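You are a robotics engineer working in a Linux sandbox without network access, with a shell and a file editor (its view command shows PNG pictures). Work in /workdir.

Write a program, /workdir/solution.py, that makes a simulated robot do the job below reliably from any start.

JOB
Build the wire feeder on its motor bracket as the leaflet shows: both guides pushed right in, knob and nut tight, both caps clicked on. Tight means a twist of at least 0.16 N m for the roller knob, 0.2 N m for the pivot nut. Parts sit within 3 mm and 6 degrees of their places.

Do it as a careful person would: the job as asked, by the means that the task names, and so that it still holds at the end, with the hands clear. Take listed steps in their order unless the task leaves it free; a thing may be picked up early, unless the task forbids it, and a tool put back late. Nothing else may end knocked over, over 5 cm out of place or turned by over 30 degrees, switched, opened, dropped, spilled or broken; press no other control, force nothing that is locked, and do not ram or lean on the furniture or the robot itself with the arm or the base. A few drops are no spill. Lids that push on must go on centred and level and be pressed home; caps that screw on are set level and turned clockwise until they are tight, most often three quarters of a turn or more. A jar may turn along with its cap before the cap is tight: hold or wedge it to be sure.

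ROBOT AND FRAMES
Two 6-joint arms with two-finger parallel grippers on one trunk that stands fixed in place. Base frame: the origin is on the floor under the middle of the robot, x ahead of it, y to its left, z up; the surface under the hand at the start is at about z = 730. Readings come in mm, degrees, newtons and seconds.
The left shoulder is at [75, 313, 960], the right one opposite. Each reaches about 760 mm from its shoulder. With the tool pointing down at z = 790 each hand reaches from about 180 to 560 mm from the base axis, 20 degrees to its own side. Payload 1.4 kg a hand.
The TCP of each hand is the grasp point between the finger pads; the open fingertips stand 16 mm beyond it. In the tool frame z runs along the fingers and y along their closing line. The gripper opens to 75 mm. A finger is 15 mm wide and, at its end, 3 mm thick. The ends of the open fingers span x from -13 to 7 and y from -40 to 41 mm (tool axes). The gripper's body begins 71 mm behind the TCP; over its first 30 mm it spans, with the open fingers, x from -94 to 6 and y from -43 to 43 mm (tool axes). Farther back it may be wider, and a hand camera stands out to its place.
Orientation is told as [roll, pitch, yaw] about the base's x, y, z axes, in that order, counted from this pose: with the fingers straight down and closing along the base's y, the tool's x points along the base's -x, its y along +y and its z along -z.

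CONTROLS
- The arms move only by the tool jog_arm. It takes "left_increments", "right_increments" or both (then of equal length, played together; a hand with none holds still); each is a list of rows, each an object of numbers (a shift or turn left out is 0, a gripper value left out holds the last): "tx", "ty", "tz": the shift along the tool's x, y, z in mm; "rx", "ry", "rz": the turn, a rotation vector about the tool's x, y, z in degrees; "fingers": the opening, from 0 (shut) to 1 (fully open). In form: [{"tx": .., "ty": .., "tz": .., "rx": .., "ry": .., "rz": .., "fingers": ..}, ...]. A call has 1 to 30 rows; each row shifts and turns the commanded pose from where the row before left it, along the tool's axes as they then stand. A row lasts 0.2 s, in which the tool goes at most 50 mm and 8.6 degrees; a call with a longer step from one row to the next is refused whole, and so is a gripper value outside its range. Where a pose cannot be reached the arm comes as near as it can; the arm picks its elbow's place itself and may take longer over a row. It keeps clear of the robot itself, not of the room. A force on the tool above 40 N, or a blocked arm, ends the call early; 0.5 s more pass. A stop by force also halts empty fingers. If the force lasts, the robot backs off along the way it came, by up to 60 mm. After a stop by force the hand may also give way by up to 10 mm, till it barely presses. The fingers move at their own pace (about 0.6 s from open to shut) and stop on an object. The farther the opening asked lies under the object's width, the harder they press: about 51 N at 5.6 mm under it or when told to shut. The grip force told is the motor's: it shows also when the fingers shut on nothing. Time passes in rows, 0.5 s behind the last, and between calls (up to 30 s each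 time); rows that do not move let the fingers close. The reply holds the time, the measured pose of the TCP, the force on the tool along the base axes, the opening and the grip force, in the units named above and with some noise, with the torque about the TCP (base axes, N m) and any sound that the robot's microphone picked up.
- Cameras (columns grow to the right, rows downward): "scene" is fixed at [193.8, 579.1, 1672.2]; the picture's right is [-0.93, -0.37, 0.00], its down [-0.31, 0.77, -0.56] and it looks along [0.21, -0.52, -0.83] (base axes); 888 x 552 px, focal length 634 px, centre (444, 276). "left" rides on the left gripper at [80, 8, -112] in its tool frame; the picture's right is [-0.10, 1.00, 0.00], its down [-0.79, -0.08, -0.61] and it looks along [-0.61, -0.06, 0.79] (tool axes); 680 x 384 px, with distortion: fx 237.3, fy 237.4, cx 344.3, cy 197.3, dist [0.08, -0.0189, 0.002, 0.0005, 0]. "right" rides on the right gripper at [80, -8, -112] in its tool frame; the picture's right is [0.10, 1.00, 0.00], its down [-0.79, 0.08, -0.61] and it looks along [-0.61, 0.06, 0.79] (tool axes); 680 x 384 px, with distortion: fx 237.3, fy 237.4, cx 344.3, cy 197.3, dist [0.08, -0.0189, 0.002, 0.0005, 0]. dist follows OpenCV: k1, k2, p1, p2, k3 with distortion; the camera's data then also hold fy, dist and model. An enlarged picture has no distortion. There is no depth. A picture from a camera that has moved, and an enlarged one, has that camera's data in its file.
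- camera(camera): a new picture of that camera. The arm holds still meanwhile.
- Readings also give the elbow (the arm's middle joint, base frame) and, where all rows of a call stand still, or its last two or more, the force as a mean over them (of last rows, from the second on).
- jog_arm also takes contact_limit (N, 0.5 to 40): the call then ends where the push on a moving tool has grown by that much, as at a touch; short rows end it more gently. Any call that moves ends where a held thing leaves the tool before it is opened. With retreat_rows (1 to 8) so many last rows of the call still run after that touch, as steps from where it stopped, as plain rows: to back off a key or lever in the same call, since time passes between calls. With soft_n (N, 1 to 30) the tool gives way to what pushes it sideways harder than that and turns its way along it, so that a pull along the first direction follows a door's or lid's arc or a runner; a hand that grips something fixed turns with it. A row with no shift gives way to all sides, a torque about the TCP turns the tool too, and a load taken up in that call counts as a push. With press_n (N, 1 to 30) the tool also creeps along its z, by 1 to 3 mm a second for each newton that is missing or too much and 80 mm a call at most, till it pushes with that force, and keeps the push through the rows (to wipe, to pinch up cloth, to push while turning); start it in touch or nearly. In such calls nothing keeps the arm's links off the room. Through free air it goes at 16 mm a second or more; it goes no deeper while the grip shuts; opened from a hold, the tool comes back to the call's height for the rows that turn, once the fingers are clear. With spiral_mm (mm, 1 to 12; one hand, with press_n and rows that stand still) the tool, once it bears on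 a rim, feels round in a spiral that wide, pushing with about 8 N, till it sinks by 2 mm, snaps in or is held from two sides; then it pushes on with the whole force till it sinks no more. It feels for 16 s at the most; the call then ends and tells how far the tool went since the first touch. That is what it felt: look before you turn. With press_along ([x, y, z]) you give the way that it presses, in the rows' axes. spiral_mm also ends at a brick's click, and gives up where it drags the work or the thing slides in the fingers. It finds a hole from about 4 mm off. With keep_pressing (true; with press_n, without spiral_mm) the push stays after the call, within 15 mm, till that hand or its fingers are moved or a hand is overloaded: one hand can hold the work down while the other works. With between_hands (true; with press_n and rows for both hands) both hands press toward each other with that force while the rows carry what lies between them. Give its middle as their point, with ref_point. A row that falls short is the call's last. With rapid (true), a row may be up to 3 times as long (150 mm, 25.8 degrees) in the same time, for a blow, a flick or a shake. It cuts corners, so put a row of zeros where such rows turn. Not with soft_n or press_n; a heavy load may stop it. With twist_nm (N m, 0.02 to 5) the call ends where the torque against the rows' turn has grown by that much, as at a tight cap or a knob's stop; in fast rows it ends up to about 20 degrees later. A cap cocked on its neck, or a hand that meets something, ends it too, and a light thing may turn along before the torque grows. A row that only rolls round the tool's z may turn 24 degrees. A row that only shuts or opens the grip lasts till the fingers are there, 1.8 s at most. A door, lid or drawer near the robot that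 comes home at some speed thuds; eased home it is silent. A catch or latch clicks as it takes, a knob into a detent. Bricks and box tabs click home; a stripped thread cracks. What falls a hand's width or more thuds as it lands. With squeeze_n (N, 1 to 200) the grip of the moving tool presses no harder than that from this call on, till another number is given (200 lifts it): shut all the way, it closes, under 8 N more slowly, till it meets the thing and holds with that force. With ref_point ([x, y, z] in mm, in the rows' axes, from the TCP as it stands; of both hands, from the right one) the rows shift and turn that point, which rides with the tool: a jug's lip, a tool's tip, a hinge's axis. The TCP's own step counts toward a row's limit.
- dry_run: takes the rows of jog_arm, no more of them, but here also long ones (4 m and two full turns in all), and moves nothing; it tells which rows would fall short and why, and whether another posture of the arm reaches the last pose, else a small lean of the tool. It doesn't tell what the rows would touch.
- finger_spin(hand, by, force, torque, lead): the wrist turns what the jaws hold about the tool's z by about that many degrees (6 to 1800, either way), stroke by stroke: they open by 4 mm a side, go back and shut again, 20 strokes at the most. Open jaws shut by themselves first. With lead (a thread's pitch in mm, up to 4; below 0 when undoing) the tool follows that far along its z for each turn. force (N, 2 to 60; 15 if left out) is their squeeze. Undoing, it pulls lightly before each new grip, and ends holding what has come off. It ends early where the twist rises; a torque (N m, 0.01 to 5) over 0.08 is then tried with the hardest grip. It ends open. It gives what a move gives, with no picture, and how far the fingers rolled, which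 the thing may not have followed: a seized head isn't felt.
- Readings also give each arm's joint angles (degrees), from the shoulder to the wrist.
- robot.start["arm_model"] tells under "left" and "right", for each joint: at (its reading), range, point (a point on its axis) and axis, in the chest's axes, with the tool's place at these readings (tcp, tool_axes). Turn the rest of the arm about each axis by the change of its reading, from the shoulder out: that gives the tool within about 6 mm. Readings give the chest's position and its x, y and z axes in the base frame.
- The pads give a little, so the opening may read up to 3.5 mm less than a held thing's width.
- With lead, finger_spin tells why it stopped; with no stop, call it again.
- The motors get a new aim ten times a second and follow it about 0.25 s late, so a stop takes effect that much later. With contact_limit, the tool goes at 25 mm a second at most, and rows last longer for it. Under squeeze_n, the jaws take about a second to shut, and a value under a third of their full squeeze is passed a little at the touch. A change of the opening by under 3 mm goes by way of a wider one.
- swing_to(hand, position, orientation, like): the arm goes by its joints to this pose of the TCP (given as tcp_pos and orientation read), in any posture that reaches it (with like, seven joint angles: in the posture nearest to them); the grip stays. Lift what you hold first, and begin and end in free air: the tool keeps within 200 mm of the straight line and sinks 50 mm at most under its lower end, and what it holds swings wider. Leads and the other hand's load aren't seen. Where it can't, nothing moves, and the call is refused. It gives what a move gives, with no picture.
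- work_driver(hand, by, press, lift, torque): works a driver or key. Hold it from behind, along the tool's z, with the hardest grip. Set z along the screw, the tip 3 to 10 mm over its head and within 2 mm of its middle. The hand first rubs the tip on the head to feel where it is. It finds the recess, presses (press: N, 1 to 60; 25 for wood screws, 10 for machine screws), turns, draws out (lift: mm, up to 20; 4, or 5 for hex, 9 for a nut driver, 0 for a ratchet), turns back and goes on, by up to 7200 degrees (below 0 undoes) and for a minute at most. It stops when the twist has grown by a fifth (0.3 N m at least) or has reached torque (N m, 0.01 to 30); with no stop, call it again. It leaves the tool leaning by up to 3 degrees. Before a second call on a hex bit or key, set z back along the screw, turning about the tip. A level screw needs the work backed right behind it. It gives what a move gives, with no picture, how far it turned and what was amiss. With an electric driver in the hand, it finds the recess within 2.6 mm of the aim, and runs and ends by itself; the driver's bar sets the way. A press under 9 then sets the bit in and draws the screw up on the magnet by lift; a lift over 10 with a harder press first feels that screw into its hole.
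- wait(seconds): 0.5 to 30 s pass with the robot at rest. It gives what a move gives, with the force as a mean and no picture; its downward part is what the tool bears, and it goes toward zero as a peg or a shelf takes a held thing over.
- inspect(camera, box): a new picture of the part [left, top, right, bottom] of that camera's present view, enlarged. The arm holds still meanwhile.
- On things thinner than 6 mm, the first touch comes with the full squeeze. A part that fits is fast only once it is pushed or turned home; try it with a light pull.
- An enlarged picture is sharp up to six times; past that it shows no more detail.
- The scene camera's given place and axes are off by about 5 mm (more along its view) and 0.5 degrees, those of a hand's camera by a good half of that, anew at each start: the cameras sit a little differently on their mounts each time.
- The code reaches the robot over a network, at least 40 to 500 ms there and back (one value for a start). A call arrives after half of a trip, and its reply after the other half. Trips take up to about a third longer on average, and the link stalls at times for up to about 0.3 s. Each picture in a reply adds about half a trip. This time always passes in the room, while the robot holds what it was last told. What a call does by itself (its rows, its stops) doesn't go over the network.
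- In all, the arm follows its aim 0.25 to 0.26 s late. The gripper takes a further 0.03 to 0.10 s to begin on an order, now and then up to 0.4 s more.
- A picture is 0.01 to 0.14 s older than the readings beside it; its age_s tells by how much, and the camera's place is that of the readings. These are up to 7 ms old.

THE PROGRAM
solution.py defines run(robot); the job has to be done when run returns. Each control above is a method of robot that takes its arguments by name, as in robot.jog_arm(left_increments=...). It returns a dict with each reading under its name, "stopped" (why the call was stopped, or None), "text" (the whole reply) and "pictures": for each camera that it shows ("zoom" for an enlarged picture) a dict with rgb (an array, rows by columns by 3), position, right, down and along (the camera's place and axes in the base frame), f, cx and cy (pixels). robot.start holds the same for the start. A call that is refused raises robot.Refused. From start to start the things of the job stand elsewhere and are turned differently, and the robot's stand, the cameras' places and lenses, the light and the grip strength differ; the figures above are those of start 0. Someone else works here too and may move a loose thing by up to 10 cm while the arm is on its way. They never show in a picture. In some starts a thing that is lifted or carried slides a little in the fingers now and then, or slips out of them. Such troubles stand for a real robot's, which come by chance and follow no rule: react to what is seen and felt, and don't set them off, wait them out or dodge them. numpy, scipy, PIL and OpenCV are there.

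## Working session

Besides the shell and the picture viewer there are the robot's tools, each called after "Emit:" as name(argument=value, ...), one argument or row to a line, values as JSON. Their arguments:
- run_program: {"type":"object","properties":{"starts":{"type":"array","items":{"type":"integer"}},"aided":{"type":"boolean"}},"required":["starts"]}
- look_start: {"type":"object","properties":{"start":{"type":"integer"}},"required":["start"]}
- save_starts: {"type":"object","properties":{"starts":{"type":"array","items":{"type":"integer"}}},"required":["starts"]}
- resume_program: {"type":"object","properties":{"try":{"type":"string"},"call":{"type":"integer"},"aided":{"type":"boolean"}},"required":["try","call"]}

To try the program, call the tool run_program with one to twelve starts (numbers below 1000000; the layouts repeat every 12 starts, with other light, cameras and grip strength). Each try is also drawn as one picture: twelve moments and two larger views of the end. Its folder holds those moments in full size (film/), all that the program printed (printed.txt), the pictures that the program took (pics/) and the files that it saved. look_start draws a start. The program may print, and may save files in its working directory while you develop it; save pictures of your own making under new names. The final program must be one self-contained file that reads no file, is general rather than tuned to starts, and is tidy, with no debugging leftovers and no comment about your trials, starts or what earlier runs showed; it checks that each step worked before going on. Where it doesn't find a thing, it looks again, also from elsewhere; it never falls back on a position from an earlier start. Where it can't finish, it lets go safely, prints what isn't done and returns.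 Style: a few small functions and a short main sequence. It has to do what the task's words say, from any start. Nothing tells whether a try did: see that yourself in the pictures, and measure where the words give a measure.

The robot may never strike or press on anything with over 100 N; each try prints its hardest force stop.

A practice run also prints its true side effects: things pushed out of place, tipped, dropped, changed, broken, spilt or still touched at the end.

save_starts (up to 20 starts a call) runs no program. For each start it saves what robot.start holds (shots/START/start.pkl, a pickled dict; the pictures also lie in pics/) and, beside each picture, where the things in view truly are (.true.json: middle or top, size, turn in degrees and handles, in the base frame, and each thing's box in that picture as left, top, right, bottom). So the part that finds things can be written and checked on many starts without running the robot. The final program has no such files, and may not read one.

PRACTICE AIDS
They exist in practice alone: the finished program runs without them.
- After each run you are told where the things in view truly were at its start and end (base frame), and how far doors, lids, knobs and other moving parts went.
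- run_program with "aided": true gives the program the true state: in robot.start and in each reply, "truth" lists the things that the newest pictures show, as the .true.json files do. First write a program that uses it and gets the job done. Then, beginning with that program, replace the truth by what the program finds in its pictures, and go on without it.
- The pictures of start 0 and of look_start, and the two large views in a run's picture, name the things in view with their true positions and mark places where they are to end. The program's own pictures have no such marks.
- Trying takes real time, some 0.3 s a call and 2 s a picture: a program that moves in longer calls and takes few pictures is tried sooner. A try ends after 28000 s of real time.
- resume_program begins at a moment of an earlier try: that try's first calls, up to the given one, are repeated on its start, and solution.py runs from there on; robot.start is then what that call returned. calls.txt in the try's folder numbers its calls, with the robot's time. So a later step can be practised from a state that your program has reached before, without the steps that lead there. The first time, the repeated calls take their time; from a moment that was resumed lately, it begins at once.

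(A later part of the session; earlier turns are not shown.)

```bash
cd /workdir/dev/src && cat 60_* 70_*
```

```text
# ---------------------------------------------------------------------------------------------- choosing grips

SPINS = np.array([turn(Z, spin) for spin in range(0, 360, 15)])
STOPOVER_COST = 14


def grips(part):
    """Tool poses in the part's frame, by spin about its z and by tilt and place of the pads, and their costs.

    A grip costs the more, the shorter the line that the pads hold.
    """
    poses = np.array([shift(point) @ turn(Y, tilt) @ DOWN @ shift(0, 0, -depth) for tilt in np.arange(-180, 180, 7.5)
                      for point in np.linspace(*part.grip, 5)[1:-1] for depth in (11, 13)])
    x, _, z, _ = np.moveaxis(inv(poses) @ np.c_[np.linspace(*part.grip, 20), np.ones(20)].T, -2, 0)
    held = np.clip(np.minimum(np.minimum(16 - z, 6 - x), (x - z + 21) * 0.7) / 4, 0, 1).mean(-1)
    tools = SPINS[:, None] @ poses
    points = np.vstack([finger_points(part.width + 2, 0, 6), BODY_POINTS])
    free = part.shape.distance(placed(tools[:1] if part.round else tools, points), 1).min(-1) > 0
    return tools, np.where(free, 1.5 / (held + 0.01), np.inf)


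def reach_costs(hand, tools, opening, clearance):
    """What it costs to have the tool at each of these poses; infinite where it is out of reach or hits something."""
    costs = np.full(tools.shape[:-2], np.inf)
    able = (tools[..., 2, 2] < -0.55) & (np.abs(tools[..., 2, 1]) < 0.3)
    able[able] = hand.leeway(tools[able]) > 4
    tools = tools[able]
    total = (np.degrees(np.arccos(-tools[:, 2, 2].clip(-1, 1))) / 25) ** 2 + (tools[:, 2, 1] / 0.15) ** 2
    total += 15 / hand.leeway(tools) + (60 / joints_for(hand.root, tools)[:, 2]) ** 3
    for points, least, ample in ((finger_points(opening, 0, 5), 0.7, 5), (BODY_POINTS, 3, 15)):
        gap = clearance(placed(tools, points), ample).min(-1)
        total += np.where(gap < least, np.inf, 6 * (1 - gap / ample) ** 2)
    costs[able] = total
    return costs


def table_costs(bench, hand, part, pose, tools, obstacles):
    """What each grip costs where the part lies on the table in this pose. The map is too rough to rule one out."""
    corners, opening, tools = carry(pose, part.corners), part.width + 12, pose @ tools
    floor, table = corners[:, 2].min(), np.min(corners[:, 2] - bench.ground.under(corners, bench.ground.boards))
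    costs = reach_costs(hand, tools, opening,
                        lambda points, limit: np.minimum(obstacles.distance(points, limit), 2 * (points[..., 2] - floor)))
    able = np.isfinite(costs)
    points = placed(tools[able], np.vstack([finger_points(opening + 4, 0, 8), BODY_POINTS]))
    sunk = table + bench.ground.under(points, bench.ground.tops) - points[..., 2]
    costs[able] += 4 * np.clip(sunk.max(-1), 0, 8)
    return costs


def ways_up(part):
    """How the part can sit on its seat: as it is and, if it fits either way up, turned over."""
    return [HERE, shift(part.height * Z) @ turn(X, 180)][:2 if part.height else 1]


def seat_costs(bench, hand, part, tools):
    """What each grip costs on each of the part's seats, which the hand must also be able to come up to."""
    poses = np.array([bench.bracket @ part.seat @ way_up @ tools for way_up in ways_up(part)])
    before = shift(bench.bracket[:3, :3] @ part.seat[:3, 2] * (part.travel + 10) + 5 * Z) @ poses
    costs = reach_costs(hand, poses, part.width + 6, bench.assembly().at(bench.bracket).distance)
    return np.where(hand.leeway(before) > 2, costs, np.inf)


def any_spin(part, costs):
    return costs.min(0, keepdims=True) if part.round else costs


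def free_spots(bench):
    """The roomiest places on the table to the left, in the middle and to the right, within easy reach."""
    ground = bench.ground
    for aside in (200, 0, -200):
        merit = np.minimum(ground.room, 70) - norm((ground.places[..., :2] - [370, aside]) / [25, 30], axis=2) ** 2
        cell = np.unravel_index(merit.argmax(), merit.shape)
        if ground.room[cell] > 25:
            yield np.array([*ground.places[cell][:2], TABLE + ground.filled[cell]])


class Routes:
    """The ways in which a part can get to its seat: in one grip, or laid down and taken anew in between."""

    def __init__(self, bench, part):
        self.bench, self.part = bench, part
        self.tools, self.holds = grips(part)
        self.direct = np.array([any_spin(part, seat_costs(bench, hand, part, self.tools).min(0)) for hand in bench.hands])

    def resting_places(self):
        """Groups of poses on free spots: first one at rest, then those from which the part topples into it."""
        part, ground, obstacles = self.part, self.bench.ground, self.bench.obstacles(but=self.part)
        headings = range(0, 360, 60 if part.size < 40 else 30)
        for spot, rest, heading in itertools.product(free_spots(self.bench), resting_turns(part), headings):
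            leans = (0, -20, 20) if part.size < 40 and rest[2, 2] > -0.9 else [0]
            poses = [laid(part, turn(Z, heading) @ turn(Y, lean) @ rest, spot) for lean in leans]
            corners = carry(poses[0], part.corners)
            level = np.all(ground.under(corners, ground.filled) == spot[2] - TABLE)
            if level and ground.under(corners, ground.room).min() > 8 and obstacles.distance(corners, 12).min() > 10:
                yield poses

    def stopovers(self):
        """Poses in which the part may be let go, the cost of the way on from each, and that from each grip."""
        bench, part = self.bench, self.part
        groups, obstacles = list(self.resting_places()), bench.obstacles(but=part)
        if not groups:
            raise Trouble(f'there is no room to lay the {part.name} down')
        poses, sizes = np.vstack(groups), [len(group) for group in groups]
        at_rest = np.repeat(np.cumsum(sizes) - sizes, sizes)
        costs = np.array([[any_spin(part, table_costs(bench, hand, part, pose, self.tools, obstacles))
                           for hand in bench.hands] for pose in poses])
        onward = self.direct
        for _ in range(4):
            remaining = (costs + self.holds + onward).min((1, 2, 3))[at_rest] + STOPOVER_COST
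            onward = np.minimum(self.direct, (costs.T + remaining).T.min(0))
        return poses, remaining, onward

    def first_grip(self, bent_on=None):
        """The hand and the grip that begin the cheapest way, favouring what a hand is already bent on."""
        bench, part = self.bench, self.part
        part.pose = spun(part, part.pose, np.cross(Z, part.pose[:3, 2]))
        costs = np.array([table_costs(bench, hand, part, part.pose, self.tools, bench.obstacles(but=part)) + self.holds
                          for hand in bench.hands])
        if bent_on:
            turned = norm((part.pose @ self.tools - bent_on.pose)[..., :3, :3], axis=(-2, -1))
            costs[bench.hands.index(bent_on)] += 4 * np.minimum(turned - 1, 0)
        totals = costs + self.direct
        if totals.min() > costs.min() + 4 + STOPOVER_COST:
            totals = costs + self.stopovers[2]
        which, *grip = np.unravel_index(totals.argmin(), totals.shape)
        log('plan', part.name, totals.min(), 'direct', (costs + self.direct).min(), 'here', costs.min(), which, 'spin', grip[0] * 15, 'tilt', grip[1] // 6 * 7.5 - 180, grip[1] % 6)
        if np.isinf(totals.min()):
            part.sure = 0
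            raise Trouble(f'neither hand can take the {part.name} as it lies')
        return bench.hands[which], self.tools[tuple(grip)]

    def best_seat(self, hand, held):
        """The pose on its seat to which the held part is best brought, and what that costs."""
        spins = SPINS if self.part.round else SPINS[:1]
        costs = seat_costs(self.bench, hand, self.part, spins @ inv(held))
        if self.part.torque:
            costs += 2 * sum(np.isinf(np.roll(costs, steps, 1)) for steps in range(1, 9))
        way_up, spin = np.unravel_index(costs.argmin(), costs.shape)
        return ways_up(self.part)[way_up] @ spins[spin], costs.min()

    def best_stopover(self, hand, held):
        """The pose in which the held part is best laid down."""
        poses, remaining, _ = self.stopovers
        spins, obstacles = SPINS if self.part.round else SPINS[:1], self.bench.obstacles(but=self.part)
        costs = np.array([table_costs(self.bench, hand, self.part, pose, spins @ inv(held) @ shift(-2 * Z), obstacles)
                          for pose in poses]) + np.minimum(remaining, 200)[:, None]
        if np.isinf(costs.min()):
            raise Trouble(f'the {self.part.name} cannot be laid down as it is held')
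        which, spin = np.unravel_index(costs.argmin(), costs.shape)
        log('stopover', poses[which][:3, 3], poses[which][:3, 2], costs.min(), remaining[which])
        return poses[which] @ spins[spin]
# ---------------------------------------------------------------------------------------------- handling the parts

SEARCH = np.array([(0, 0), (0.8, 0), (-0.8, 0), (1.6, 0), (-1.6, 0), (0, 1), (0, -1), (2.5, 0), (-2.5, 0)])


def hover_over(bench, part, routes):
    """Brings a hand over the part, looking and choosing anew till the choice holds. Returns the hand and its grip."""
    hand, grip = routes.first_grip()
    for _ in range(4):
        chosen, tool = hand, part.pose @ grip
        bench.make_way_for(hand)
        hand.travel(hand.raised(shift(65 * Z) @ tool))
        hand.open_to(part.width + 12)
        see_loose(bench, hand, part)
        hand, grip = routes.first_grip(bent_on=hand)
        if hand is chosen and norm(to_step(inv(tool) @ part.pose @ grip)) < 30:
            return hand, grip
    raise Trouble(f'the {part.name} looks different from every side')


def pick(bench, hand, part, grip):
    """Takes the part that the hand hovers over; returns its pose in the tool's frame."""
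    tool = part.pose @ grip
    hand.move(hand.raised(shift(25 * Z) @ tool), pace=12)
    picture = hand.snap(carry(part.pose, part.corners), 8)
    pose, quality = settle(part, part.pose, picture, 5, bench.obstacles(but=part))
    change = carry(pose, np.mean(part.grip, 0)) - carry(part.pose, np.mean(part.grip, 0))
    log('near', change, quality)
    if quality < 0.3 or norm(change) > 8:
        raise Trouble(f'the {part.name} has moved')
    hand.move(shift(change + 5 * Z) @ tool, pace=6)
    hand.home_in(shift(change) @ tool)
    held = inv(hand.pose) @ pose
    hand.shut()
    log('closed', hand.opening, hand.reply[hand.name + '_gripper_force'])
    if not -4 < hand.opening - part.width < 1.5:
        hand.open_to(part.width + 12)
        raise Trouble(f'the fingers missed the {part.name}')
    part.sure = 0
    hand.lift(35)
    held = aimed(shift(-carry(held, np.mean(part.grip, 0)) * Y) @ held, Z, held[:3, 2] * [1, 0, 1])
    return see_held(hand, part, spun(part, held, Y))


def lay_down(hand, part, held, pose):
    hand.travel(hand.raised(shift(12 * Z) @ pose @ inv(held)))
    hand.move(shift(-3 * Z) @ pose @ inv(held), pace=3, force=np.zeros(3))
    hand.let_go()
    hand.lift(30)
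    part.pose = pose


def insert(bench, hand, part, held, goal):
    """Feeds the held part onto its seat, looking after each step. Where it sticks, it backs off and tries beside that."""
    nose = part.corners[:, 2].min() * Z
    last, stuck, misses = np.inf, 0, 0
    for _ in range(70):
        see_bracket(bench, hand, part.shape.at(hand.pose @ held))
        held = see_held(hand, part, held)
        seat = bench.bracket @ part.seat
        off = inv(seat) @ hand.pose @ held @ inv(goal)
        *aside, height = carry(off, nose) - nose
        stuck = stuck + 1 if abs(last - height) < 1 and height < part.travel + 3 else 0
        last = height
        log('off', np.array(aside), height, to_step(off)[3:], stuck, hand.reply[hand.name + '_force'])
        if part.clicks and height < 6 and stuck > 0:
            return press(bench, hand, part, held, goal)
        if stuck > (0 if height < (7.5 if part.torque else 0.8) else 1 if height < 2.2 else 9):
            return
        beside = SEARCH[misses] @ (inv(seat) @ spun(part, seat, hand.pose[:3, 1]))[:2, :2].T
        force = seat[:3, :3] @ [*np.clip(0.5 * stuck * (beside - aside), -2, 2), -2 * stuck]
        step = 5 if height < part.travel + 6 else height - part.travel - 3
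        if stuck > 3:
            step, force, last, misses = -3, np.zeros(3), np.inf, misses + 1
        elif part.travel + 1 < height < part.travel + 6 and norm(aside - beside) > 1.5:
            step, last = height - part.travel - 2.5, np.inf
        target = seat @ shift(*beside, max(height - step, -1.5)) @ goal @ inv(held)
        hand.move(target, pace=2.5, force=force if min(height, height - step) < part.travel + 2 else None)
        if misses == len(SEARCH):
            break
    raise Trouble(f'the {part.name} does not go on')


def press(bench, hand, part, held, goal):
    tool = hand.pose
    for force in range(3, 40, 3):
        hand.move(tool, force=-force * Z)
        see_bracket(bench, hand, part.shape.at(hand.pose @ held))
        held = see_held(hand, part, held)
        log('press', force, to_step(inv(bench.bracket @ part.seat) @ hand.pose @ held @ inv(goal)), hand.reply[hand.name + '_force'], hand.pose[2, 3] - tool[2, 3])
        if 'click' in hand.reply['text']:
            return


def swing(bench, hand, part, tool, way):
    """The tool poses, 7.5 degrees apart, through which the hand can turn about the part's seat from this one."""
    axis = bench.bracket @ part.seat
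    poses = np.array([axis @ turn(Z, way * angle) @ inv(axis) @ tool for angle in np.arange(0, 230, 7.5)])
    obstacles = bench.assembly().at(bench.bracket)
    free = np.isfinite(reach_costs(hand, shift(3 * Z) @ poses, part.width + 8, obstacles.distance))
    return poses[:1 + np.argmin(np.r_[free[1:], False])]


def twist(hand):
    """The clockwise twist of the tool, as the mean of the told torque and of what the last joint's lag stands for."""
    lag = (hand.motors + hand.sag - hand.ordered)[5]
    return (hand.reply[f'{hand.name}_torque'][2] + lag * JOINT_STIFFNESS[5]) / 2


def tighten(bench, hand, part):
    """Makes a stroke step by step with a hard grip; tells whether the part resisted with well over its torque."""
    hand.shut()
    excess = []
    for pose in swing(bench, hand, part, hand.pose, -1)[1:]:
        hand.follow([pose], force=-Z)
        excess.append(max(0, twist(hand) - part.torque - 0.1))
        log('tighten', twist(hand), hand.reply[f'{hand.name}_torque'][2], hand.opening, hand.pose[2, 3] - pose[2, 3])
        if hand.opening < part.width - 4:
            break
        if sum(excess[-6:]) > 0.4:
            return True
    return False


def see_seated(bench, hand, part, height=0.0):
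    """How far a part that should stand at about this height over its seat is off that seat: a shift and a turn."""
    see_bracket(bench, hand, part.shape.at(bench.bracket @ part.seat @ shift(height * Z)))
    seat = bench.bracket @ part.seat
    picture = hand.snap(carry(seat @ shift(height * Z), part.corners), 6)
    doubt = (3, 3, 3, 2, 2, 0.001 if part.round else 4)
    pose, quality = best_fit(part.shape, [seat @ shift(height * Z)], picture, 4, doubt, bench.assembly().at(bench.bracket))
    log('seated', part.name, to_step(inv(seat) @ pose), quality)
    if quality < DOUBTFUL:
        raise Trouble(f'the {part.name} is not on its seat')
    return to_step(inv(seat) @ pose)


def turning_grip(bench, part):
    """The hand and the grip with which the part on its post can be turned the farthest and most easily."""
    tools, holds = grips(part)
    costs = np.array([seat_costs(bench, hand, part, tools)[0] for hand in bench.hands]) + holds
    which, grip = np.unravel_index(np.sum(1 / (costs + 5), 1).argmax(), costs[:, 0].shape)
    return bench.hands[which], tools[costs[which, :, grip].argmin(), grip]


def screw(bench, part, height):
    """Runs a part that has started on its thread down, stroke by stroke, and tightens it."""
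    hand, grip = turning_grip(bench, part)
    bench.make_way_for(hand)
    grip = inv(bench.bracket @ part.seat) @ swing(bench, hand, part, bench.bracket @ part.seat @ grip, 1)[-1]
    hand.travel(hand.raised(shift(30 * Z) @ bench.bracket @ part.seat @ grip))
    hand.open_to(part.width + 12)
    for _ in range(60):
        height = see_seated(bench, hand, part, height)[2]
        start = bench.bracket @ part.seat @ shift(height * Z) @ grip
        hand.home_in(start)
        if height > 1.8:
            hand.shut(25)
            hand.follow(swing(bench, hand, part, hand.pose, -1), force=-2 * Z)
            log('stroke', twist(hand), hand.opening)
        elif tighten(bench, hand, part):
            return hand
        hand.relax()
        hand.open_to(part.width + 12)
        turned = np.argmin(norm(swing(bench, hand, part, start, -1)[:, :3, 1] - hand.pose[:3, 1], axis=1))
        hand.follow(swing(bench, hand, part, start, -1)[turned::-1])
    raise Trouble(f'the {part.name} does not get tight')


def push_back(bench, arm):
    """Swings the pressure arm away from the roller with a fingertip, till the bearing has room."""
    tips = np.array([shift(92, -22, 23) @ spin @ turn(Y, tilt) @ DOWN @ shift(-16 * Z)
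                     for spin in SPINS for tilt in range(-45, 46, 15)])
    costs = [reach_costs(hand, bench.bracket @ arm.seat @ tips, 0, bench.obstacles().distance) for hand in bench.hands]
    which, tip = np.unravel_index(np.argmin(costs), np.shape(costs))
    hand = bench.hands[which]
    bench.make_way_for(hand)
    hand.travel(shift(25 * Z) @ bench.bracket @ arm.seat @ tips[tip])
    hand.open_to(2)
    see_bracket(bench, hand)
    for angle in swing_of(arm) + np.arange(0, 36, 1.2):
        hand.move(bench.bracket @ arm.home @ turn(Z, angle) @ tips[tip], pace=5, force=np.zeros(3))
        see_bracket(bench, hand)
        log('push', angle, hand.reply[hand.name + '_force'], to_step(inv(hand.pose) @ bench.bracket @ arm.home @ turn(Z, angle) @ tips[tip]))
        if swing_of(arm) > 0:
            break
    hand.relax()
    hand.lift(25)


def mount(bench, part):
    """Takes the part once, and either puts it on or lays it down so that it can be taken better."""
    if not part.sure:
        find_again(bench, part)
    routes = Routes(bench, part)
    hand, grip = hover_over(bench, part, routes)
    held = pick(bench, hand, part, grip)
    goal, cost = routes.best_seat(hand, held)
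    log('seat cost', cost)
    if np.isinf(cost):
        lay_down(hand, part, held, routes.best_stopover(hand, held))
        return
    hand.travel(bench.bracket @ part.seat @ shift((part.travel + 10) * Z) @ goal @ inv(held))
    insert(bench, hand, part, held, goal)
    if part.torque:
        hand.follow(swing(bench, hand, part, hand.pose, -1), force=-2 * Z)
        hand.let_go()
        hand = screw(bench, part, 5.5)
    hand.let_go()
    hand.lift(25)
    see_seated(bench, hand, part)
    bench.mounted.append(part)
```

```bash
cd /workdir/dev && cat dbg.py main1.py build.py ed.py lg jg.py
```

```text
"""dev harness: logging, overlays, checkpoints"""
import os;os.environ["OPENBLAS_NUM_THREADS"]="1"
import sys,pickle,time,glob,json,importlib.util,shutil,gzip
import numpy as np,cv2
cv2.setNumThreads(1)
np.set_printoptions(precision=2,suppress=True,linewidth=200)
import sol
from sol import *
import tr
S=dict(calls=0,time=0,out=None)
def log(*a):
    if S['out'] is None: S['out']=open('o.txt','w')
    print(f"[{S['calls']}]",*[f'{x:.2f}' if isinstance(x,(float,np.floating)) else x for x in a],file=S['out'],flush=True)
sol.log=log
class Rob:
    def __init__(s,r): s.r=r;s.start=r.start;s.Refused=r.Refused
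    def __getattr__(s,n):
        if n.startswith('_') or n=='r': raise AttributeError(n)
        def f(**k):
            S['calls']+=1;r=getattr(s.r,n)(**k);S['time']=r.get('time',S['time'])
            if n=='jog_arm' and extra(r): log('SAID',extra(r))
            return r
        return f
    def __getstate__(s): return {}
def draw(pic,shape,pose,cover=Shape(),k=1,im=None,col=(0,255,0)):
    if im is None: im=cv2.resize(pic.rgb.astype(np.uint8),None,fx=k,fy=k,interpolation=cv2.INTER_CUBIC)
    C=inv(pic.camera)
    for u in (visible_edges(shape,C@pose,pic,(cover+pic.cover).at(C))[1]+.5)*k-.5:
        cv2.circle(im,tuple(np.round(u*16).astype(int)),8,col,-1,cv2.LINE_AA,4)
    return im
def spy():
    orig=sol.best_fit;os.makedirs('fit',exist_ok=True)
    def best_fit(shape,guesses,picture,slack,doubt,cover=Shape(),*a,**k):
        T,q=orig(shape,guesses,picture,slack,doubt,cover,*a,**k)
        n=f"fit/{S['calls']:04d}"
        if q>S.get(n,-1):
            S[n]=q;im=draw(picture,shape,T,cover);cv2.putText(im,f'{q:.2f}',(5,35),0,.6,(255,255,0),1);cv2.imwrite(n+'.jpg',im[...,::-1])
            pickle.dump(dict(guesses=np.array(guesses)[:12],camera=picture.camera,focal=picture.focal,centre=picture.centre,slack=slack,doubt=doubt,T=T,q=q,cover=(cover+picture.cover).plain()),open(n+'.pkl','wb'))
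        return T,q
    sol.best_fit=best_fit
    jog=sol.Hand.jog;J=open('jog.txt','w')
    def j(s,rows,**o):
        a=s.motors
        try: return jog(s,rows,**o)
        finally: print(json.dumps([S['calls'],s.name,S['time'],len(rows),*[np.round(x,3).tolist() for x in(a,s.ordered,s.motors)],s.opening,s.reply[s.name+'_force'],s.reply[s.name+'_torque'],extra(s.reply)]),file=J,flush=True)
    sol.Hand.jog=j
def extra(r): return [l for l in r['text'].split('\n') if not l.startswith(('time','left','right','chest'))]
def start_no(): return int(os.getcwd().split('start')[-1].split('_')[0])
def checkpoint(tag,*state):
    pickle.dump(state,gzip.open(f"ck_{S['calls']}.pkl",'wb',1));log('CHECKPOINT',tag,'t',S['time'],'cpu',time.process_time())
def restore(robot,run,call,ck=None):
    old=pickle.load(gzip.open(f'/workdir/runs/{run}/ck_{ck or call}.pkl','rb'));S['calls']=call;b=old[0]
    b.bare_bracket=bracket_shape();names=[p.name for p in b.mounted];new=leaflet()
    for p,q in zip(b.parts,new):
        q.pose,q.sure=p.pose,p.sure
        if hasattr(p,'home'): q.seat=p.seat@inv(p.home)@q.home
    b.parts=new;b.mounted=[p for p in new if p.name in names]
    for h in b.hands:
        h.robot=robot;h.note(robot.start)
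        for l in open(f'/workdir/runs/{run}/jog.txt'):
            j=json.loads(l)
            if j[0]<=call and j[1]==h.name: h.ordered=np.array(j[5])
    return b
def truth(robot,hand,*names):
    T={t['name']:t for t in robot.camera(camera=hand.name)['truth']}
    return [(n,T[n]['centre'],T[n]['yaw']) for n in names if n in T]
def true_pose(part,t):
    W=shift(t['centre'])@turn(Z,t['yaw']);c=part.shape.corners();c=(c.max(0)+c.min(0))/2
    if 'guide' in part.name: return W@turn(Z,0 if 'outlet' in part.name else 180)@turn(Y,-84)@shift(-c)
    if part.name=='tension lever': return W@turn(Z,90)@turn(Y,-4)@shift(-c)
    return W@shift(-c)
def cheat(bench):
    T=tr.truth(start_no()%12);t=T['feed motor bracket'];bench.bracket=shift(*t['centre'][:2],730)@turn(Z,t['yaw'])
    for p in bench.parts: p.pose=true_pose(p,T[p.name])
def guarded(f):
    def run(robot):
        import traceback
        spy()
        try: f(Rob(robot))
        except Exception: log(traceback.format_exc()[-1500:])
        log('END t',S['time'],'cpu',time.process_time())
    return run
import sys; sys.path.insert(0,'/workdir/dev')
from dbg import *
@guarded
def run(robot):
    b=Bench(robot);find_bracket(b);calibrate(b);survey(b)
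    log([(p.name,round(p.sure,2)) for p in b.parts])
    for p in b.parts:
        for k in range(5):
            checkpoint(p.name,b)
            try: mount(b,p)
            except Trouble as e:
                log('TROUBLE',e)
                if any(len(h.bulk)>len(HAND_POINTS) for h in b.hands): return
            if p in b.mounted: break
        else: return
import glob,sys
src='\n\n'.join(open(f).read().rstrip('\n')+'\n' for f in sorted(glob.glob('/workdir/dev/src/*.py')))
open('/workdir/dev/sol.py','w').write(src)
import glob
def sub(f,a,b):
    f=glob.glob(f'/workdir/dev/src/{f}*')[0] if '/' not in f else f
    s=open(f).read();assert s.count(a)==1,(f,a,s.count(a));open(f,'w').write(s.replace(a,b))
def fn(f,name,new):
    """replace a top-level def/class or a method by new text"""
    import ast
    f=glob.glob(f'/workdir/dev/src/{f}*')[0];s=open(f).read();L=s.split('\n')
    n=[n for n in ast.walk(ast.parse(s)) if isinstance(n,(ast.FunctionDef,ast.ClassDef)) and n.name==name];assert len(n)==1,name
    n=n[0];a=min([n.lineno]+[d.lineno for d in n.decorator_list])-1
    L[a:n.end_lineno]=new.strip('\n').split('\n') if new else [];open(f,'w').write('\n'.join(L))
#!/bin/bash
# brief log
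grep -v '\] offsets\|\] bracket\|\] held\|\] mount\|\] off \|\] blob\|\] near\|\] at grip\|\] closed\|\] seat cost\|\] swing' "$1/o.txt" | cut -c1-${2:-170}
import sys,json,numpy as np
np.set_printoptions(precision=2,suppress=True,linewidth=200,formatter={'float':lambda x:f'{x:6.2f}'})
a0=int(sys.argv[2]) if len(sys.argv)>2 else 0;a1=int(sys.argv[3]) if len(sys.argv)>3 else 1e9
for l in open(f'/workdir/runs/{sys.argv[1]}/jog.txt'):
    c,h,t,n,a,o,m,w,F,T,x=json.loads(l);a,o,m=map(np.array,(a,o,m))
    if a0<=c<=a1: print(c,h[0],n,'mv',m-a,'lag',o-m,F,*x)
```

```bash
cd /workdir && dev/lg runs/029_start9 | tail -150 | cut -c1-150
```

```text
[580] tighten 0.13 0.12 23.30 -0.67
[581] tighten 0.15 0.12 23.30 -0.95
[582] tighten 0.15 0.15 23.30 -0.24
[583] tighten 0.12 0.11 23.30 0.10
[584] tighten 0.12 0.11 23.30 -0.28
[585] tighten 0.13 0.12 23.30 0.16
[586] tighten 0.11 0.09 23.30 -0.20
[587] tighten 0.11 0.08 23.30 -0.23
[588] tighten 0.14 0.10 23.30 -0.40
[589] tighten 0.13 0.11 23.30 -0.78
[590] tighten 0.10 0.08 23.30 -0.12
[591] tighten 0.13 0.10 23.30 -0.61
[592] tighten 0.11 0.13 23.30 -0.71
[593] tighten 0.12 0.08 23.30 -0.38
[599] seated pivot nut [-0.17 -0.28  0.97 -0.02  0.4   0.  ] 0.84
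[602] tighten 0.09 0.10 23.60 -0.68
[603] tighten 0.16 0.11 23.60 -0.28
[604] tighten 0.13 0.11 23.60 -0.85
[605] tighten 0.11 0.07 23.60 -0.66
[606] tighten 0.15 0.11 23.60 0.12
[607] tighten 0.09 0.09 23.60 -0.89
[608] tighten 0.14 0.10 23.60 0.27
[609] tighten 0.12 0.12 23.60 -0.86
[610] tighten 0.16 0.15 23.60 0.27
[611] tighten 0.08 0.06 23.60 -0.88
[612] tighten 0.12 0.10 23.60 -0.55
[613] tighten 0.12 0.11 23.60 -0.82
[614] tighten 0.12 0.08 23.60 -0.10
[615] tighten 0.12 0.06 23.60 -0.68
[616] tighten 0.10 0.05 23.60 0.03
[617] tighten 0.15 0.11 23.60 -0.05
[618] tighten 0.13 0.07 23.60 -0.03
[619] tighten 0.16 0.14 23.60 -0.41
[620] tighten 0.13 0.12 23.60 -0.67
[621] tighten 0.12 0.10 23.60 -0.35
[622] tighten 0.12 0.05 23.60 -0.51
[623] tighten 0.10 0.05 23.60 -0.58
[624] tighten 0.12 0.10 23.60 -0.33
[625] tighten 0.11 0.08 23.60 -0.67
[626] tighten 0.10 0.11 23.60 -0.50
[627] tighten 0.12 0.07 23.60 -0.54
[628] tighten 0.11 0.08 23.60 -0.55
[629] tighten 0.12 0.09 23.60 -0.67
[630] tighten 0.11 0.10 23.60 -0.66
[631] tighten 0.13 0.10 23.60 -0.76
[637] seated pivot nut [-1.02  0.32  0.33 -0.01  0.35  0.  ] 0.84
[641] tighten 0.09 0.06 23.40 -0.89
[642] tighten 0.09 0.08 23.40 -0.95
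[643] tighten 0.14 0.12 23.40 -0.16
[644] tighten 0.13 0.10 23.40 -0.66
[645] tighten 0.13 0.10 23.40 -0.38
[646] tighten 0.12 0.07 23.40 -0.82
[647] tighten 0.16 0.13 23.40 -0.15
[648] tighten 0.12 0.10 23.40 -0.82
[649] tighten 0.14 0.12 23.40 -0.86
[650] tighten 0.14 0.11 23.40 -0.82
[651] tighten 0.13 0.09 23.40 -0.20
[652] tighten 0.12 0.13 23.40 -0.78
[653] tighten 0.12 0.07 23.40 0.15
[654] tighten 0.12 0.11 23.40 -0.93
[655] tighten 0.12 0.09 23.40 -0.92
[656] tighten 0.14 0.12 23.40 -0.81
[657] tighten 0.16 0.13 23.40 -0.50
[658] tighten 0.16 0.16 23.40 -0.29
[659] tighten 0.11 0.09 23.40 -0.55
[660] tighten 0.11 0.07 23.40 -1.43
[661] tighten 0.13 0.15 23.30 -0.52
[662] tighten 0.10 0.08 23.30 -0.99
[663] tighten 0.13 0.10 23.30 -0.93
[664] tighten 0.10 0.10 23.30 -0.52
[665] tighten 0.10 0.10 23.30 -0.62
[666] tighten 0.13 0.08 23.30 -0.77
[667] tighten 0.13 0.08 23.30 -0.78
[668] tighten 0.10 0.12 23.30 -0.97
[669] tighten 0.10 0.11 23.30 -0.57
[670] tighten 0.07 0.03 23.30 -0.54
[676] seated pivot nut [-0.3  -0.58 -0.55 -0.28  0.34  0.  ] 0.89
[681] tighten 0.11 0.09 23.60 -0.20
[682] tighten 0.10 0.06 23.60 -0.47
[683] tighten 0.08 0.02 23.60 -0.58
[684] tighten 0.21 0.13 23.60 0.02
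[685] tighten 0.33 0.33 23.60 -0.08
[686] tighten 0.41 0.34 23.60 -0.39
[687] tighten 0.53 0.46 23.60 -0.15
[688] tighten 0.38 0.34 23.10 -0.00
[693] seated pivot nut [-0.54  0.   -0.74  0.01  0.04  0.  ] 0.82
[693] CHECKPOINT pressure bearing t 887.20 cpu 69.81
[693] plan pressure bearing 7.68 direct 7.68 here 6.54 1 spin 330 tilt -15.00 5
[696] loose pressure bearing [ 569.71 -164.08  725.68] [-0.02 -0.01  1.  ] moved [-0.55  3.95 -0.54] 0.83
[696] plan pressure bearing 3.30 direct 3.30 here 2.43 1 spin 180 tilt -15.00 5
[750] seated pressure bearing [ 0.49  0.37 -0.9  -0.26 -0.4  -0.  ] 0.71
[750] CHECKPOINT bearing cap t 933.60 cpu 78.77
[750] plan bearing cap 4.47 direct 4.47 here 3.04 1 spin 315 tilt 0.00 4
[753] loose bearing cap [ 261.   -331.47  735.32] [0.02 0.   1.  ] moved [-2.41 -0.11 -1.35] 0.87
[753] plan bearing cap 0.94 direct 0.94 here -0.49 1 spin 300 tilt 0.00 4
[787] press 3 [-0.47 -1.57  4.83 -1.04  0.28  0.39] [-4.1, -2.5, 2.7] 0.70
[790] press 6 [-0.43 -1.62  4.82 -0.75  0.13  0.37] [1.0, 1.7, 8.5] -0.30
[793] press 9 [-0.69 -1.63  4.87 -1.28  0.17  0.38] [-4.1, -2.0, 8.4] -0.40
[794] SAID ['heard: snap']
[796] press 12 [-0.54 -1.53  3.48 -0.95  0.23  0.33] [2.9, 1.9, 11.8] -1.30
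[799] press 15 [-1.05 -1.62  3.62 -0.76  0.19  0.31] [3.5, 2.5, 13.4] -1.50
[802] press 18 [-0.66 -1.54  3.37 -0.79  0.31  0.33] [1.8, 2.3, 15.1] -1.99
[805] press 21 [-0.84 -1.39  3.23 -0.78  0.23  0.3 ] [0.8, 0.5, 17.4] -2.29
[808] press 24 [-0.59 -1.29  3.14 -0.66  0.28  0.29] [-1.4, 0.7, 19.5] -2.49
[811] press 27 [-0.92 -1.78  3.69 -0.8   0.3   0.35] [1.4, 2.3, 23.4] -3.08
[814] press 30 [-0.91 -1.52  3.53 -0.93  0.25  0.23] [-2.2, -0.4, 22.8] -2.99
[817] press 33 [-0.91 -1.85  3.8  -0.4   0.47  0.42] [-2.1, 0.3, 26.8] -5.46
[820] press 36 [-0.72 -1.38  3.24 -0.52  0.31  0.15] [-2.3, 1.3, 26.1] -6.27
[823] press 39 [-0.46 -1.48  3.25 -0.58  0.34  0.22] [0.7, 1.1, 29.3] -8.26
[828] seated bearing cap [-0.78 -1.18  2.79 -0.64  0.22 -0.  ] 0.87
[828] CHECKPOINT tension lever t 990.00 cpu 91.90
[828] plan tension lever 6.74 direct 6.74 here 3.16 1 spin 90 tilt 7.50 3
[831] loose tension lever [ 499.59 -238.16  731.5 ] [0.06 0.04 1.  ] moved [-2.15  0.53  2.73] 0.49
[831] plan tension lever 2.92 direct 2.92 here 1.40 1 spin 90 tilt 0.00 3
[840] TROUBLE the fingers missed the tension lever
[840] CHECKPOINT tension lever t 1007.80 cpu 95.35
[840] plan tension lever 6.38 direct 6.38 here 3.56 1 spin 90 tilt 0.00 3
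[843] loose tension lever [ 497.83 -234.24  732.3 ] [ 0.04 -0.02  1.  ] moved [-1.76  3.92  0.8 ] 0.47
[843] plan tension lever 1.24 direct 1.24 here -0.28 1 spin 90 tilt 0.00 4
[852] TROUBLE the fingers missed the tension lever
[852] CHECKPOINT tension lever t 1023.00 cpu 98.60
[852] plan tension lever 4.93 direct 4.93 here 3.14 1 spin 90 tilt 0.00 4
[855] loose tension lever [ 504.82 -235.13  732.37] [0.07 0.42 0.91] moved [ 6.98 -0.89  0.07] 0.47
[855] plan tension lever 5.82 direct 5.82 here -0.22 1 spin 90 tilt 15.00 3
[864] TROUBLE the fingers missed the tension lever
[864] CHECKPOINT tension lever t 1038.40 cpu 101.95
[864] plan tension lever 8.32 direct 8.32 here 3.41 1 spin 90 tilt 7.50 3
[867] loose tension lever [ 502.38 -232.93  731.98] [0.06 0.07 1.  ] moved [-2.44  2.2  -0.39] 0.51
[867] plan tension lever 3.88 direct 3.88 here 2.35 1 spin 90 tilt 0.00 3
[946] seated tension lever [ 0.36  0.27 -0.35 -0.84 -0.73 -0.83] 0.52
[946] CHECKPOINT lever cap t 1106.20 cpu 117.92
[946] plan lever cap 4.09 direct 4.09 here 2.98 1 spin 195 tilt 0.00 4
[950] loose lever cap [ 403.18 -395.61  743.38] [0.02 0.   1.  ] moved [-4.18  1.96  1.51] 0.86
[950] plan lever cap 0.28 direct 0.28 here -0.83 1 spin 255 tilt 0.00 4
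[981] press 3 [ 0.9   0.45  4.23 -0.07 -0.56 -0.03] [-0.2, -1.1, 0.9] 0.60
[984] press 6 [ 0.84  0.38  4.09  0.   -0.61  0.03] [-0.3, -3.0, 6.5] -0.20
[987] press 9 [ 0.87  0.34  4.06  0.06 -0.63  0.05] [1.5, 0.7, 6.6] -0.10
[988] SAID ['heard: snap']
[990] press 12 [ 1.41  0.49  3.09  0.23 -0.64  0.07] [2.0, -0.1, 8.1] -1.39
[993] press 15 [ 1.38  0.37  3.12  0.08 -0.55  0.09] [-0.1, -0.3, 5.7] -1.39
[996] press 18 [ 1.3   0.36  3.04  0.18 -0.32  0.1 ] [4.1, 1.5, 12.3] -1.60
[999] press 21 [ 1.41  0.46  3.12  0.26 -0.36  0.11] [-0.2, 0.0, 11.9] -2.10
[1002] press 24 [ 1.38  0.51  3.11  0.33 -0.45  0.1 ] [3.1, 0.8, 17.5] -2.40
[1005] press 27 [ 1.4   0.59  3.07  0.35 -0.44  0.24] [1.4, 2.8, 19.2] -2.79
[1008] press 30 [ 1.38  0.57  3.09  0.38 -0.36  0.09] [0.1, -0.3, 22.3] -3.19
[1011] press 33 [ 1.35  0.56  3.11  0.32 -0.14  0.17] [-1.3, -1.3, 24.7] -3.69
[1014] press 36 [ 1.3   0.57  3.09  0.19 -0.13  0.17] [-0.9, -0.8, 23.6] -5.78
[1017] press 39 [ 1.33  0.58  3.18  0.2  -0.24  0.33] [2.1, 1.4, 28.4] -7.37
[1022] seated lever cap [ 1.44  0.58  4.2   0.06 -0.34  0.  ] 0.82
[1022] END t 1175.80 cpu 134.55
```

```bash
cd /workdir && tail -60 runs/029_start3/o.txt | cut -c1-150; echo; tail -70 runs/029_start6/o.txt | cut -c1-150
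```

```text
[99] off [-1.58 -0.24] 41.24 [-0.07  0.    0.21] 0 [0.9, -2.6, -1.1]
[101] bracket left [-0.45  0.42 -1.68  0.17  0.02 -0.04] 0.84
[102] held inlet guide [-14.98  -0.23  14.92] [ 0.06  0.01  0.05 -0.07 -0.09  0.  ] 0.82
[102] off [ 3.14 -1.89] 40.14 [-0.01 -0.02  0.48] 0 [-4.9, 7.8, 0.0]
[104] bracket left [-1.31  0.42 -0.35  0.04  0.13  0.05] 0.78
[105] held inlet guide [-14.97  -0.21  14.93] [-0.01  0.03  0.01  0.04  0.1  -0.  ] 0.84
[105] off [-2.6   2.46] 39.49 [ 0.08 -0.03 -0.35] 0 [-4.7, 8.5, 0.4]
[107] bracket left [-1.08 -0.84  0.59 -0.12 -0.13 -0.28] 0.79
[108] held inlet guide [-14.98  -0.2   14.94] [-0.01  0.   -0.01  0.03  0.01 -0.  ] 0.83
[108] off [-0.06  0.94] 39.73 [ 0.12  0.   -0.18] 0 [-1.8, 4.4, -0.4]
[110] bracket left [ 2.64 -0.89  0.64 -0.15 -0.    0.22] 0.80
[111] held inlet guide [-14.99  -0.19  14.96] [-0.01  0.01 -0.01  0.03  0.   -0.  ] 0.83
[111] off [-0.39  0.59] 39.45 [-0.3   0.02 -0.26] 1 [2.3, -5.1, -0.8]
[113] bracket left [ 0.34  0.6   0.23  0.07 -0.09  0.07] 0.85
[114] held inlet guide [-15.02  -0.21  15.18] [-0.21 -0.01 -0.09  0.01  0.5  -0.  ] 0.67
[114] off [ 0.21 -0.46] 24.26 [ 0.51 -0.99  0.05] 0 [0.6, -3.1, -0.9]
[116] bracket left [-0.74 -0.31 -0.1  -0.08  0.16  0.09] 0.88
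[117] held inlet guide [-14.99  -0.21  15.18] [-0.01 -0.01  0.03 -0.    0.14  0.  ] 0.61
[117] off [0.11 0.05] 19.35 [-0.09 -0.17  0.15] 0 [3.8, -7.5, 0.3]
[119] bracket left [ 0.72  0.08 -0.22  0.01 -0.12 -0.04] 0.89
[120] held inlet guide [-15.13  -0.2   15.48] [-0.25  0.02 -0.22  0.05  0.5  -0.  ] 0.60
[120] off [-0.05  0.42] 18.20 [-0.15  0.57 -0.04] 0 [4.3, -8.3, -0.9]
[122] bracket left [-0.05  0.54 -0.58  0.18 -0.04 -0.02] 0.86
[123] held inlet guide [-15.16  -0.2   15.37] [ 0.12 -0.    0.01  0.04 -0.48  0.  ] 0.57
[123] off [0.11 0.41] 12.66 [ 0.15 -0.15 -0.08] 0 [-1.7, 3.0, 0.3]
[125] bracket left [ 0.34  0.25  0.58 -0.04  0.04  0.  ] 0.84
[126] held inlet guide [-15.18  -0.18  15.39] [-0.02  0.02 -0.03  0.09 -0.06 -0.  ] 0.62
[126] off [0.38 0.19] 10.65 [ 0.15 -0.04 -0.13] 0 [-1.8, 0.6, -1.8]
[128] bracket left [-0.72 -0.91  0.   -0.09 -0.01 -0.03] 0.86
[129] held inlet guide [-15.13  -0.17  15.28] [ 0.09  0.01  0.09  0.07 -0.08 -0.  ] 0.69
[129] off [-0.02  0.77] 4.68 [ 0.5  -0.1  -0.03] 0 [3.7, -6.7, -0.2]
[131] bracket left [ 0.5   0.14  0.14 -0.07 -0.01  0.05] 0.87
[132] held inlet guide [-15.03  -0.17  15.13] [ 0.12 -0.    0.14  0.05  0.04 -0.  ] 0.66
[132] off [-0.42  0.11] 1.43 [ 0.   -0.02 -0.14] 0 [4.1, -6.1, -1.1]
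[134] bracket left [ 0.28  0.4  -0.5   0.11 -0.02  0.07] 0.88
[135] held inlet guide [-15.02  -0.15  15.12] [ 0.    0.02  0.01  0.01  0.   -0.  ] 0.67
[135] off [-0.48  0.58] 0.11 [-0.13  0.12 -0.13] 0 [-0.1, -3.0, -0.8]
[137] bracket left [-0.08  0.75 -0.25  0.13 -0.11  0.  ] 0.89
[138] held inlet guide [-15.    -0.15  15.1 ] [ 0.02  0.    0.02  0.02 -0.01 -0.  ] 0.68
[138] off [-0.5   0.54] 0.11 [-0.09  0.12 -0.1 ] 1 [-5.7, 6.6, -1.4]
[142] bracket left [-1.01 -0.09  0.68 -0.03  0.12 -0.18] 0.91
[143] seated inlet guide [-0.7   0.6   0.22  0.03 -0.54  0.  ] 0.78
[143] CHECKPOINT outlet guide t 163.20 cpu 40.87
[143] plan outlet guide 11.40 direct 11.40 here 2.64 1 spin 0 tilt -112.50 5
[148] loose outlet guide [ 447.61 -174.39  743.61] [-0.16  0.98  0.14] moved [-1.99  6.12 -0.45] 0.65
[148] plan outlet guide 7.94 direct 7.94 here -0.49 1 spin 0 tilt -112.50 4
[150] near [ 0.45 -1.65 -0.08] 0.74
[152] at grip [-1.21  1.17 -0.63 -0.22 -0.17  0.14]
[153] at grip [-0.28  0.93 -1.2  -0.11 -0.15  0.14]
[154] at grip [-1.41  1.03 -0.39 -0.26 -0.16  0.05]
[155] at grip [-0.72  0.95 -0.91 -0.21 -0.16  0.14]
[156] closed 12.50 51.20
[159] held outlet guide [13.53 -0.58  5.5 ] [-0.9  -0.64 -0.77 -0.05  6.69  0.  ] 0.41
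[159] seat cost 5.94
[161] bracket right [ 0.96  1.62 -2.59 -0.07 -0.32  0.04] 0.68
[163] held outlet guide [15.31  0.02  4.54] [ 0.05  0.6  -2.02  0.08 26.5   0.  ] 0.44
[163] off [-19.68  -2.71] 48.38 [-0.58 26.91  0.05] 0 [-1.2, -1.0, 1.2]
[166] bracket right [ 0.43 -4.65  0.48  0.14 -1.07 -0.2 ] 0.35
[166] TROUBLE the bracket is not where it was
[166] END t 195.70 cpu 43.27

[252] held outlet guide [-11.41  -0.03  10.81] [-0.05  0.02 -0.05  0.02 -0.03 -0.  ] 0.47
[252] off [0.53 0.  ] 5.17 [ 0.6  -0.61  0.11] 2 [6.6, -1.7, 2.9]
[254] bracket right [-1.11 -1.45 -0.23 -0.29  0.11  0.19] 0.63
[255] held outlet guide [-11.4   -0.04  10.81] [-0.01 -0.01  0.01 -0.01  0.06  0.  ] 0.46
[255] off [0.56 0.05] 5.20 [ 0.59 -0.69  0.1 ] 3 [1.6, -6.8, 3.0]
[257] bracket right [-1.   -0.63 -0.06 -0.03  0.12  0.1 ] 0.62
[259] held outlet guide [-11.44  -0.06  10.86] [-0.04 -0.02 -0.04 -0.05  0.03  0.  ] 0.46
[259] off [0.64 0.08] 5.16 [ 0.64 -0.75  0.12] 4 [4.7, -6.8, 3.4]
[261] bracket right [ 5.23  0.42 -0.16  0.16 -0.26 -0.52] 0.63
[262] held outlet guide [-11.43  -0.05  10.88] [-0.02  0.01  0.01  0.01 -0.04 -0.  ] 0.50
[262] off [ 0.4  -0.53] 5.37 [-0.49 -0.4  -0.15] 0 [-4.9, -3.2, -0.2]
[264] bracket right [-1.53  1.53  0.67  0.19 -0.09  0.19] 0.65
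[265] held outlet guide [-11.42  -0.05  10.86] [ 0.02 -0.    0.01  0.    0.02  0.  ] 0.48
[265] off [ 0.55 -0.29] 5.25 [ 0.11 -0.48  0.17] 1 [4.9, 1.9, -0.8]
[267] bracket right [-1.68 -1.27  0.03 -0.18  0.12  0.04] 0.64
[268] held outlet guide [-11.41  -0.06  10.84] [ 0.01 -0.    0.01  0.    0.02  0.  ] 0.46
[268] off [ 0.48 -0.2 ] 5.16 [ 0.35 -0.51  0.45] 2 [6.7, -1.3, -2.1]
[270] bracket right [-0.96 -0.93 -0.57 -0.24  0.12  0.14] 0.62
[271] held outlet guide [-11.38  -0.06  10.81] [0.03 0.   0.03 0.01 0.01 0.  ] 0.46
[271] off [ 0.46 -0.13] 5.20 [ 0.47 -0.55  0.5 ] 3 [3.1, -3.5, 0.1]
[273] bracket right [-1.23 -0.6   0.24 -0.07  0.11  0.03] 0.63
[274] held outlet guide [-11.39  -0.06  10.8 ] [ 0.   -0.   -0.    0.02 -0.02 -0.  ] 0.48
[274] off [ 0.35 -0.2 ] 5.09 [ 0.38 -0.45  0.36] 4 [1.4, -6.2, -1.2]
[276] bracket right [ 5.42  1.02 -0.6   0.2  -0.39 -0.53] 0.62
[277] held outlet guide [-11.41  -0.06  10.84] [-0.04 -0.   -0.02 -0.01  0.05  0.  ] 0.47
[277] off [ 0.32 -0.43] 5.24 [-0.13 -0.41  0.07] 0 [-7.7, -4.7, 0.8]
[279] bracket right [-2.37  0.79  0.57  0.1   0.04  0.18] 0.64
[280] held outlet guide [-11.4   -0.06  10.83] [ 0.01  0.    0.01  0.01 -0.02 -0.  ] 0.48
[280] off [ 0.41 -0.35] 5.20 [ 0.14 -0.41  0.08] 1 [-2.8, -3.6, 0.1]
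[282] bracket right [-1.33  0.41  0.07  0.06  0.21  0.13] 0.63
[283] held outlet guide [-11.4   -0.04  10.83] [ 0.01  0.02  0.    0.03 -0.01 -0.  ] 0.49
[283] off [ 0.47 -0.19] 5.19 [ 0.44 -0.6  -0.08] 2 [-1.3, -7.0, -0.7]
[285] bracket right [-0.83  0.65  0.54  0.14 -0.02  0.08] 0.63
[286] held outlet guide [-11.42  -0.03  10.87] [-0.04  0.01 -0.02  0.02  0.04  0.  ] 0.46
[286] off [ 0.53 -0.2 ] 5.13 [ 0.4  -0.61 -0.12] 3 [2.3, -7.8, -1.1]
[288] bracket right [-0.88 -0.46  0.34 -0.03  0.15  0.17] 0.62
[289] held outlet guide [-11.39  -0.05  10.84] [ 0.03 -0.02  0.04 -0.03  0.09  0.  ] 0.48
[289] off [ 0.47 -0.1 ] 5.11 [ 0.49 -0.65 -0.1 ] 4 [4.9, -5.6, -3.2]
[291] bracket right [ 5.23 -0.3  -1.09 -0.02 -0.46 -0.65] 0.64
[292] held outlet guide [-11.4   -0.06  10.84] [ 0.   -0.01 -0.01 -0.02  0.    0.  ] 0.49
[292] off [ 0.33 -0.47] 5.29 [-0.23 -0.42 -0.28] 0 [-2.1, -1.8, -0.2]
[294] bracket right [-2.28  0.17  0.47  0.03  0.05  0.22] 0.66
[295] held outlet guide [-11.4   -0.05  10.83] [ 0.    0.01 -0.01  0.03 -0.05 -0.  ] 0.47
[295] off [ 0.4  -0.34] 5.18 [ 0.26 -0.39 -0.  ] 1 [5.6, 2.0, -1.6]
[297] bracket right [-1.43 -0.54  0.63 -0.07  0.19  0.13] 0.65
[298] held outlet guide [-11.37  -0.06  10.82] [ 0.01 -0.01  0.03 -0.02  0.1   0.  ] 0.47
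[298] off [ 0.35 -0.19] 5.07 [ 0.51 -0.48  0.07] 2 [2.9, -2.1, -6.4]
[300] bracket right [-0.98  0.43  0.32  0.11  0.08  0.13] 0.64
[301] held outlet guide [-11.4   -0.06  10.84] [-0.02 -0.   -0.02 -0.01  0.    0.  ] 0.48
[301] off [ 0.33 -0.18] 5.07 [ 0.44 -0.46  0.05] 3 [8.1, -1.5, -6.1]
[303] bracket right [-6.94 -0.9  -0.42 -0.12 -0.07 -0.39] 0.66
[304] held outlet guide [-11.39  -0.06  10.85] [-0.02 -0.01  0.01 -0.01  0.07  0.  ] 0.49
[304] off [-0.11 -0.59] 4.98 [-0.37  0.13 -0.25] 4 [7.7, -1.6, -4.1]
[306] bracket right [ 4.66  0.16 -0.67  0.01 -0.26 -0.6 ] 0.65
[307] held outlet guide [-11.32  -0.07  10.81] [ 0.04 -0.    0.07 -0.01  0.09  0.  ] 0.52
[307] off [-0.04 -0.52] 5.17 [-0.35  0.   -0.24] 0 [1.8, 1.5, -4.1]
[309] bracket right [-2.65  1.18  0.11  0.19  0.11  0.34] 0.64
[310] held outlet guide [-11.37  -0.05  10.87] [-0.06  0.02 -0.05  0.   -0.01 -0.  ] 0.50
[310] off [ 0.24 -0.01] 5.03 [ 0.59 -0.06  0.07] 1 [7.1, 2.6, 0.8]
[312] bracket right [-1.19 -0.6  -0.46 -0.09  0.07  0.07] 0.66
[313] held outlet guide [-11.34  -0.05  10.82] [ 0.06 -0.    0.03 -0.01  0.02  0.  ] 0.51
[313] off [0.4  0.05] 5.17 [ 0.58 -0.44  0.07] 2 [5.6, -0.9, 5.8]
[315] bracket right [-1.33 -0.26  0.03 -0.01  0.11  0.09] 0.64
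[316] held outlet guide [-11.34  -0.05  10.82] [-0.   -0.   -0.   -0.01  0.    0.  ] 0.50
[316] off [0.41 0.04] 5.15 [ 0.57 -0.46  0.07] 3 [5.0, -3.0, 6.1]
[318] bracket right [-0.78 -0.41 -0.05 -0.1   0.1   0.08] 0.65
[319] held outlet guide [-11.34  -0.05  10.82] [-0.01 -0.   -0.   -0.01  0.    0.  ] 0.50
[319] off [0.4  0.03] 5.19 [ 0.55 -0.47  0.07] 4 [5.7, -4.5, 6.2]
[320] TROUBLE the outlet guide does not go on
[320] END t 317.30 cpu 55.69
```

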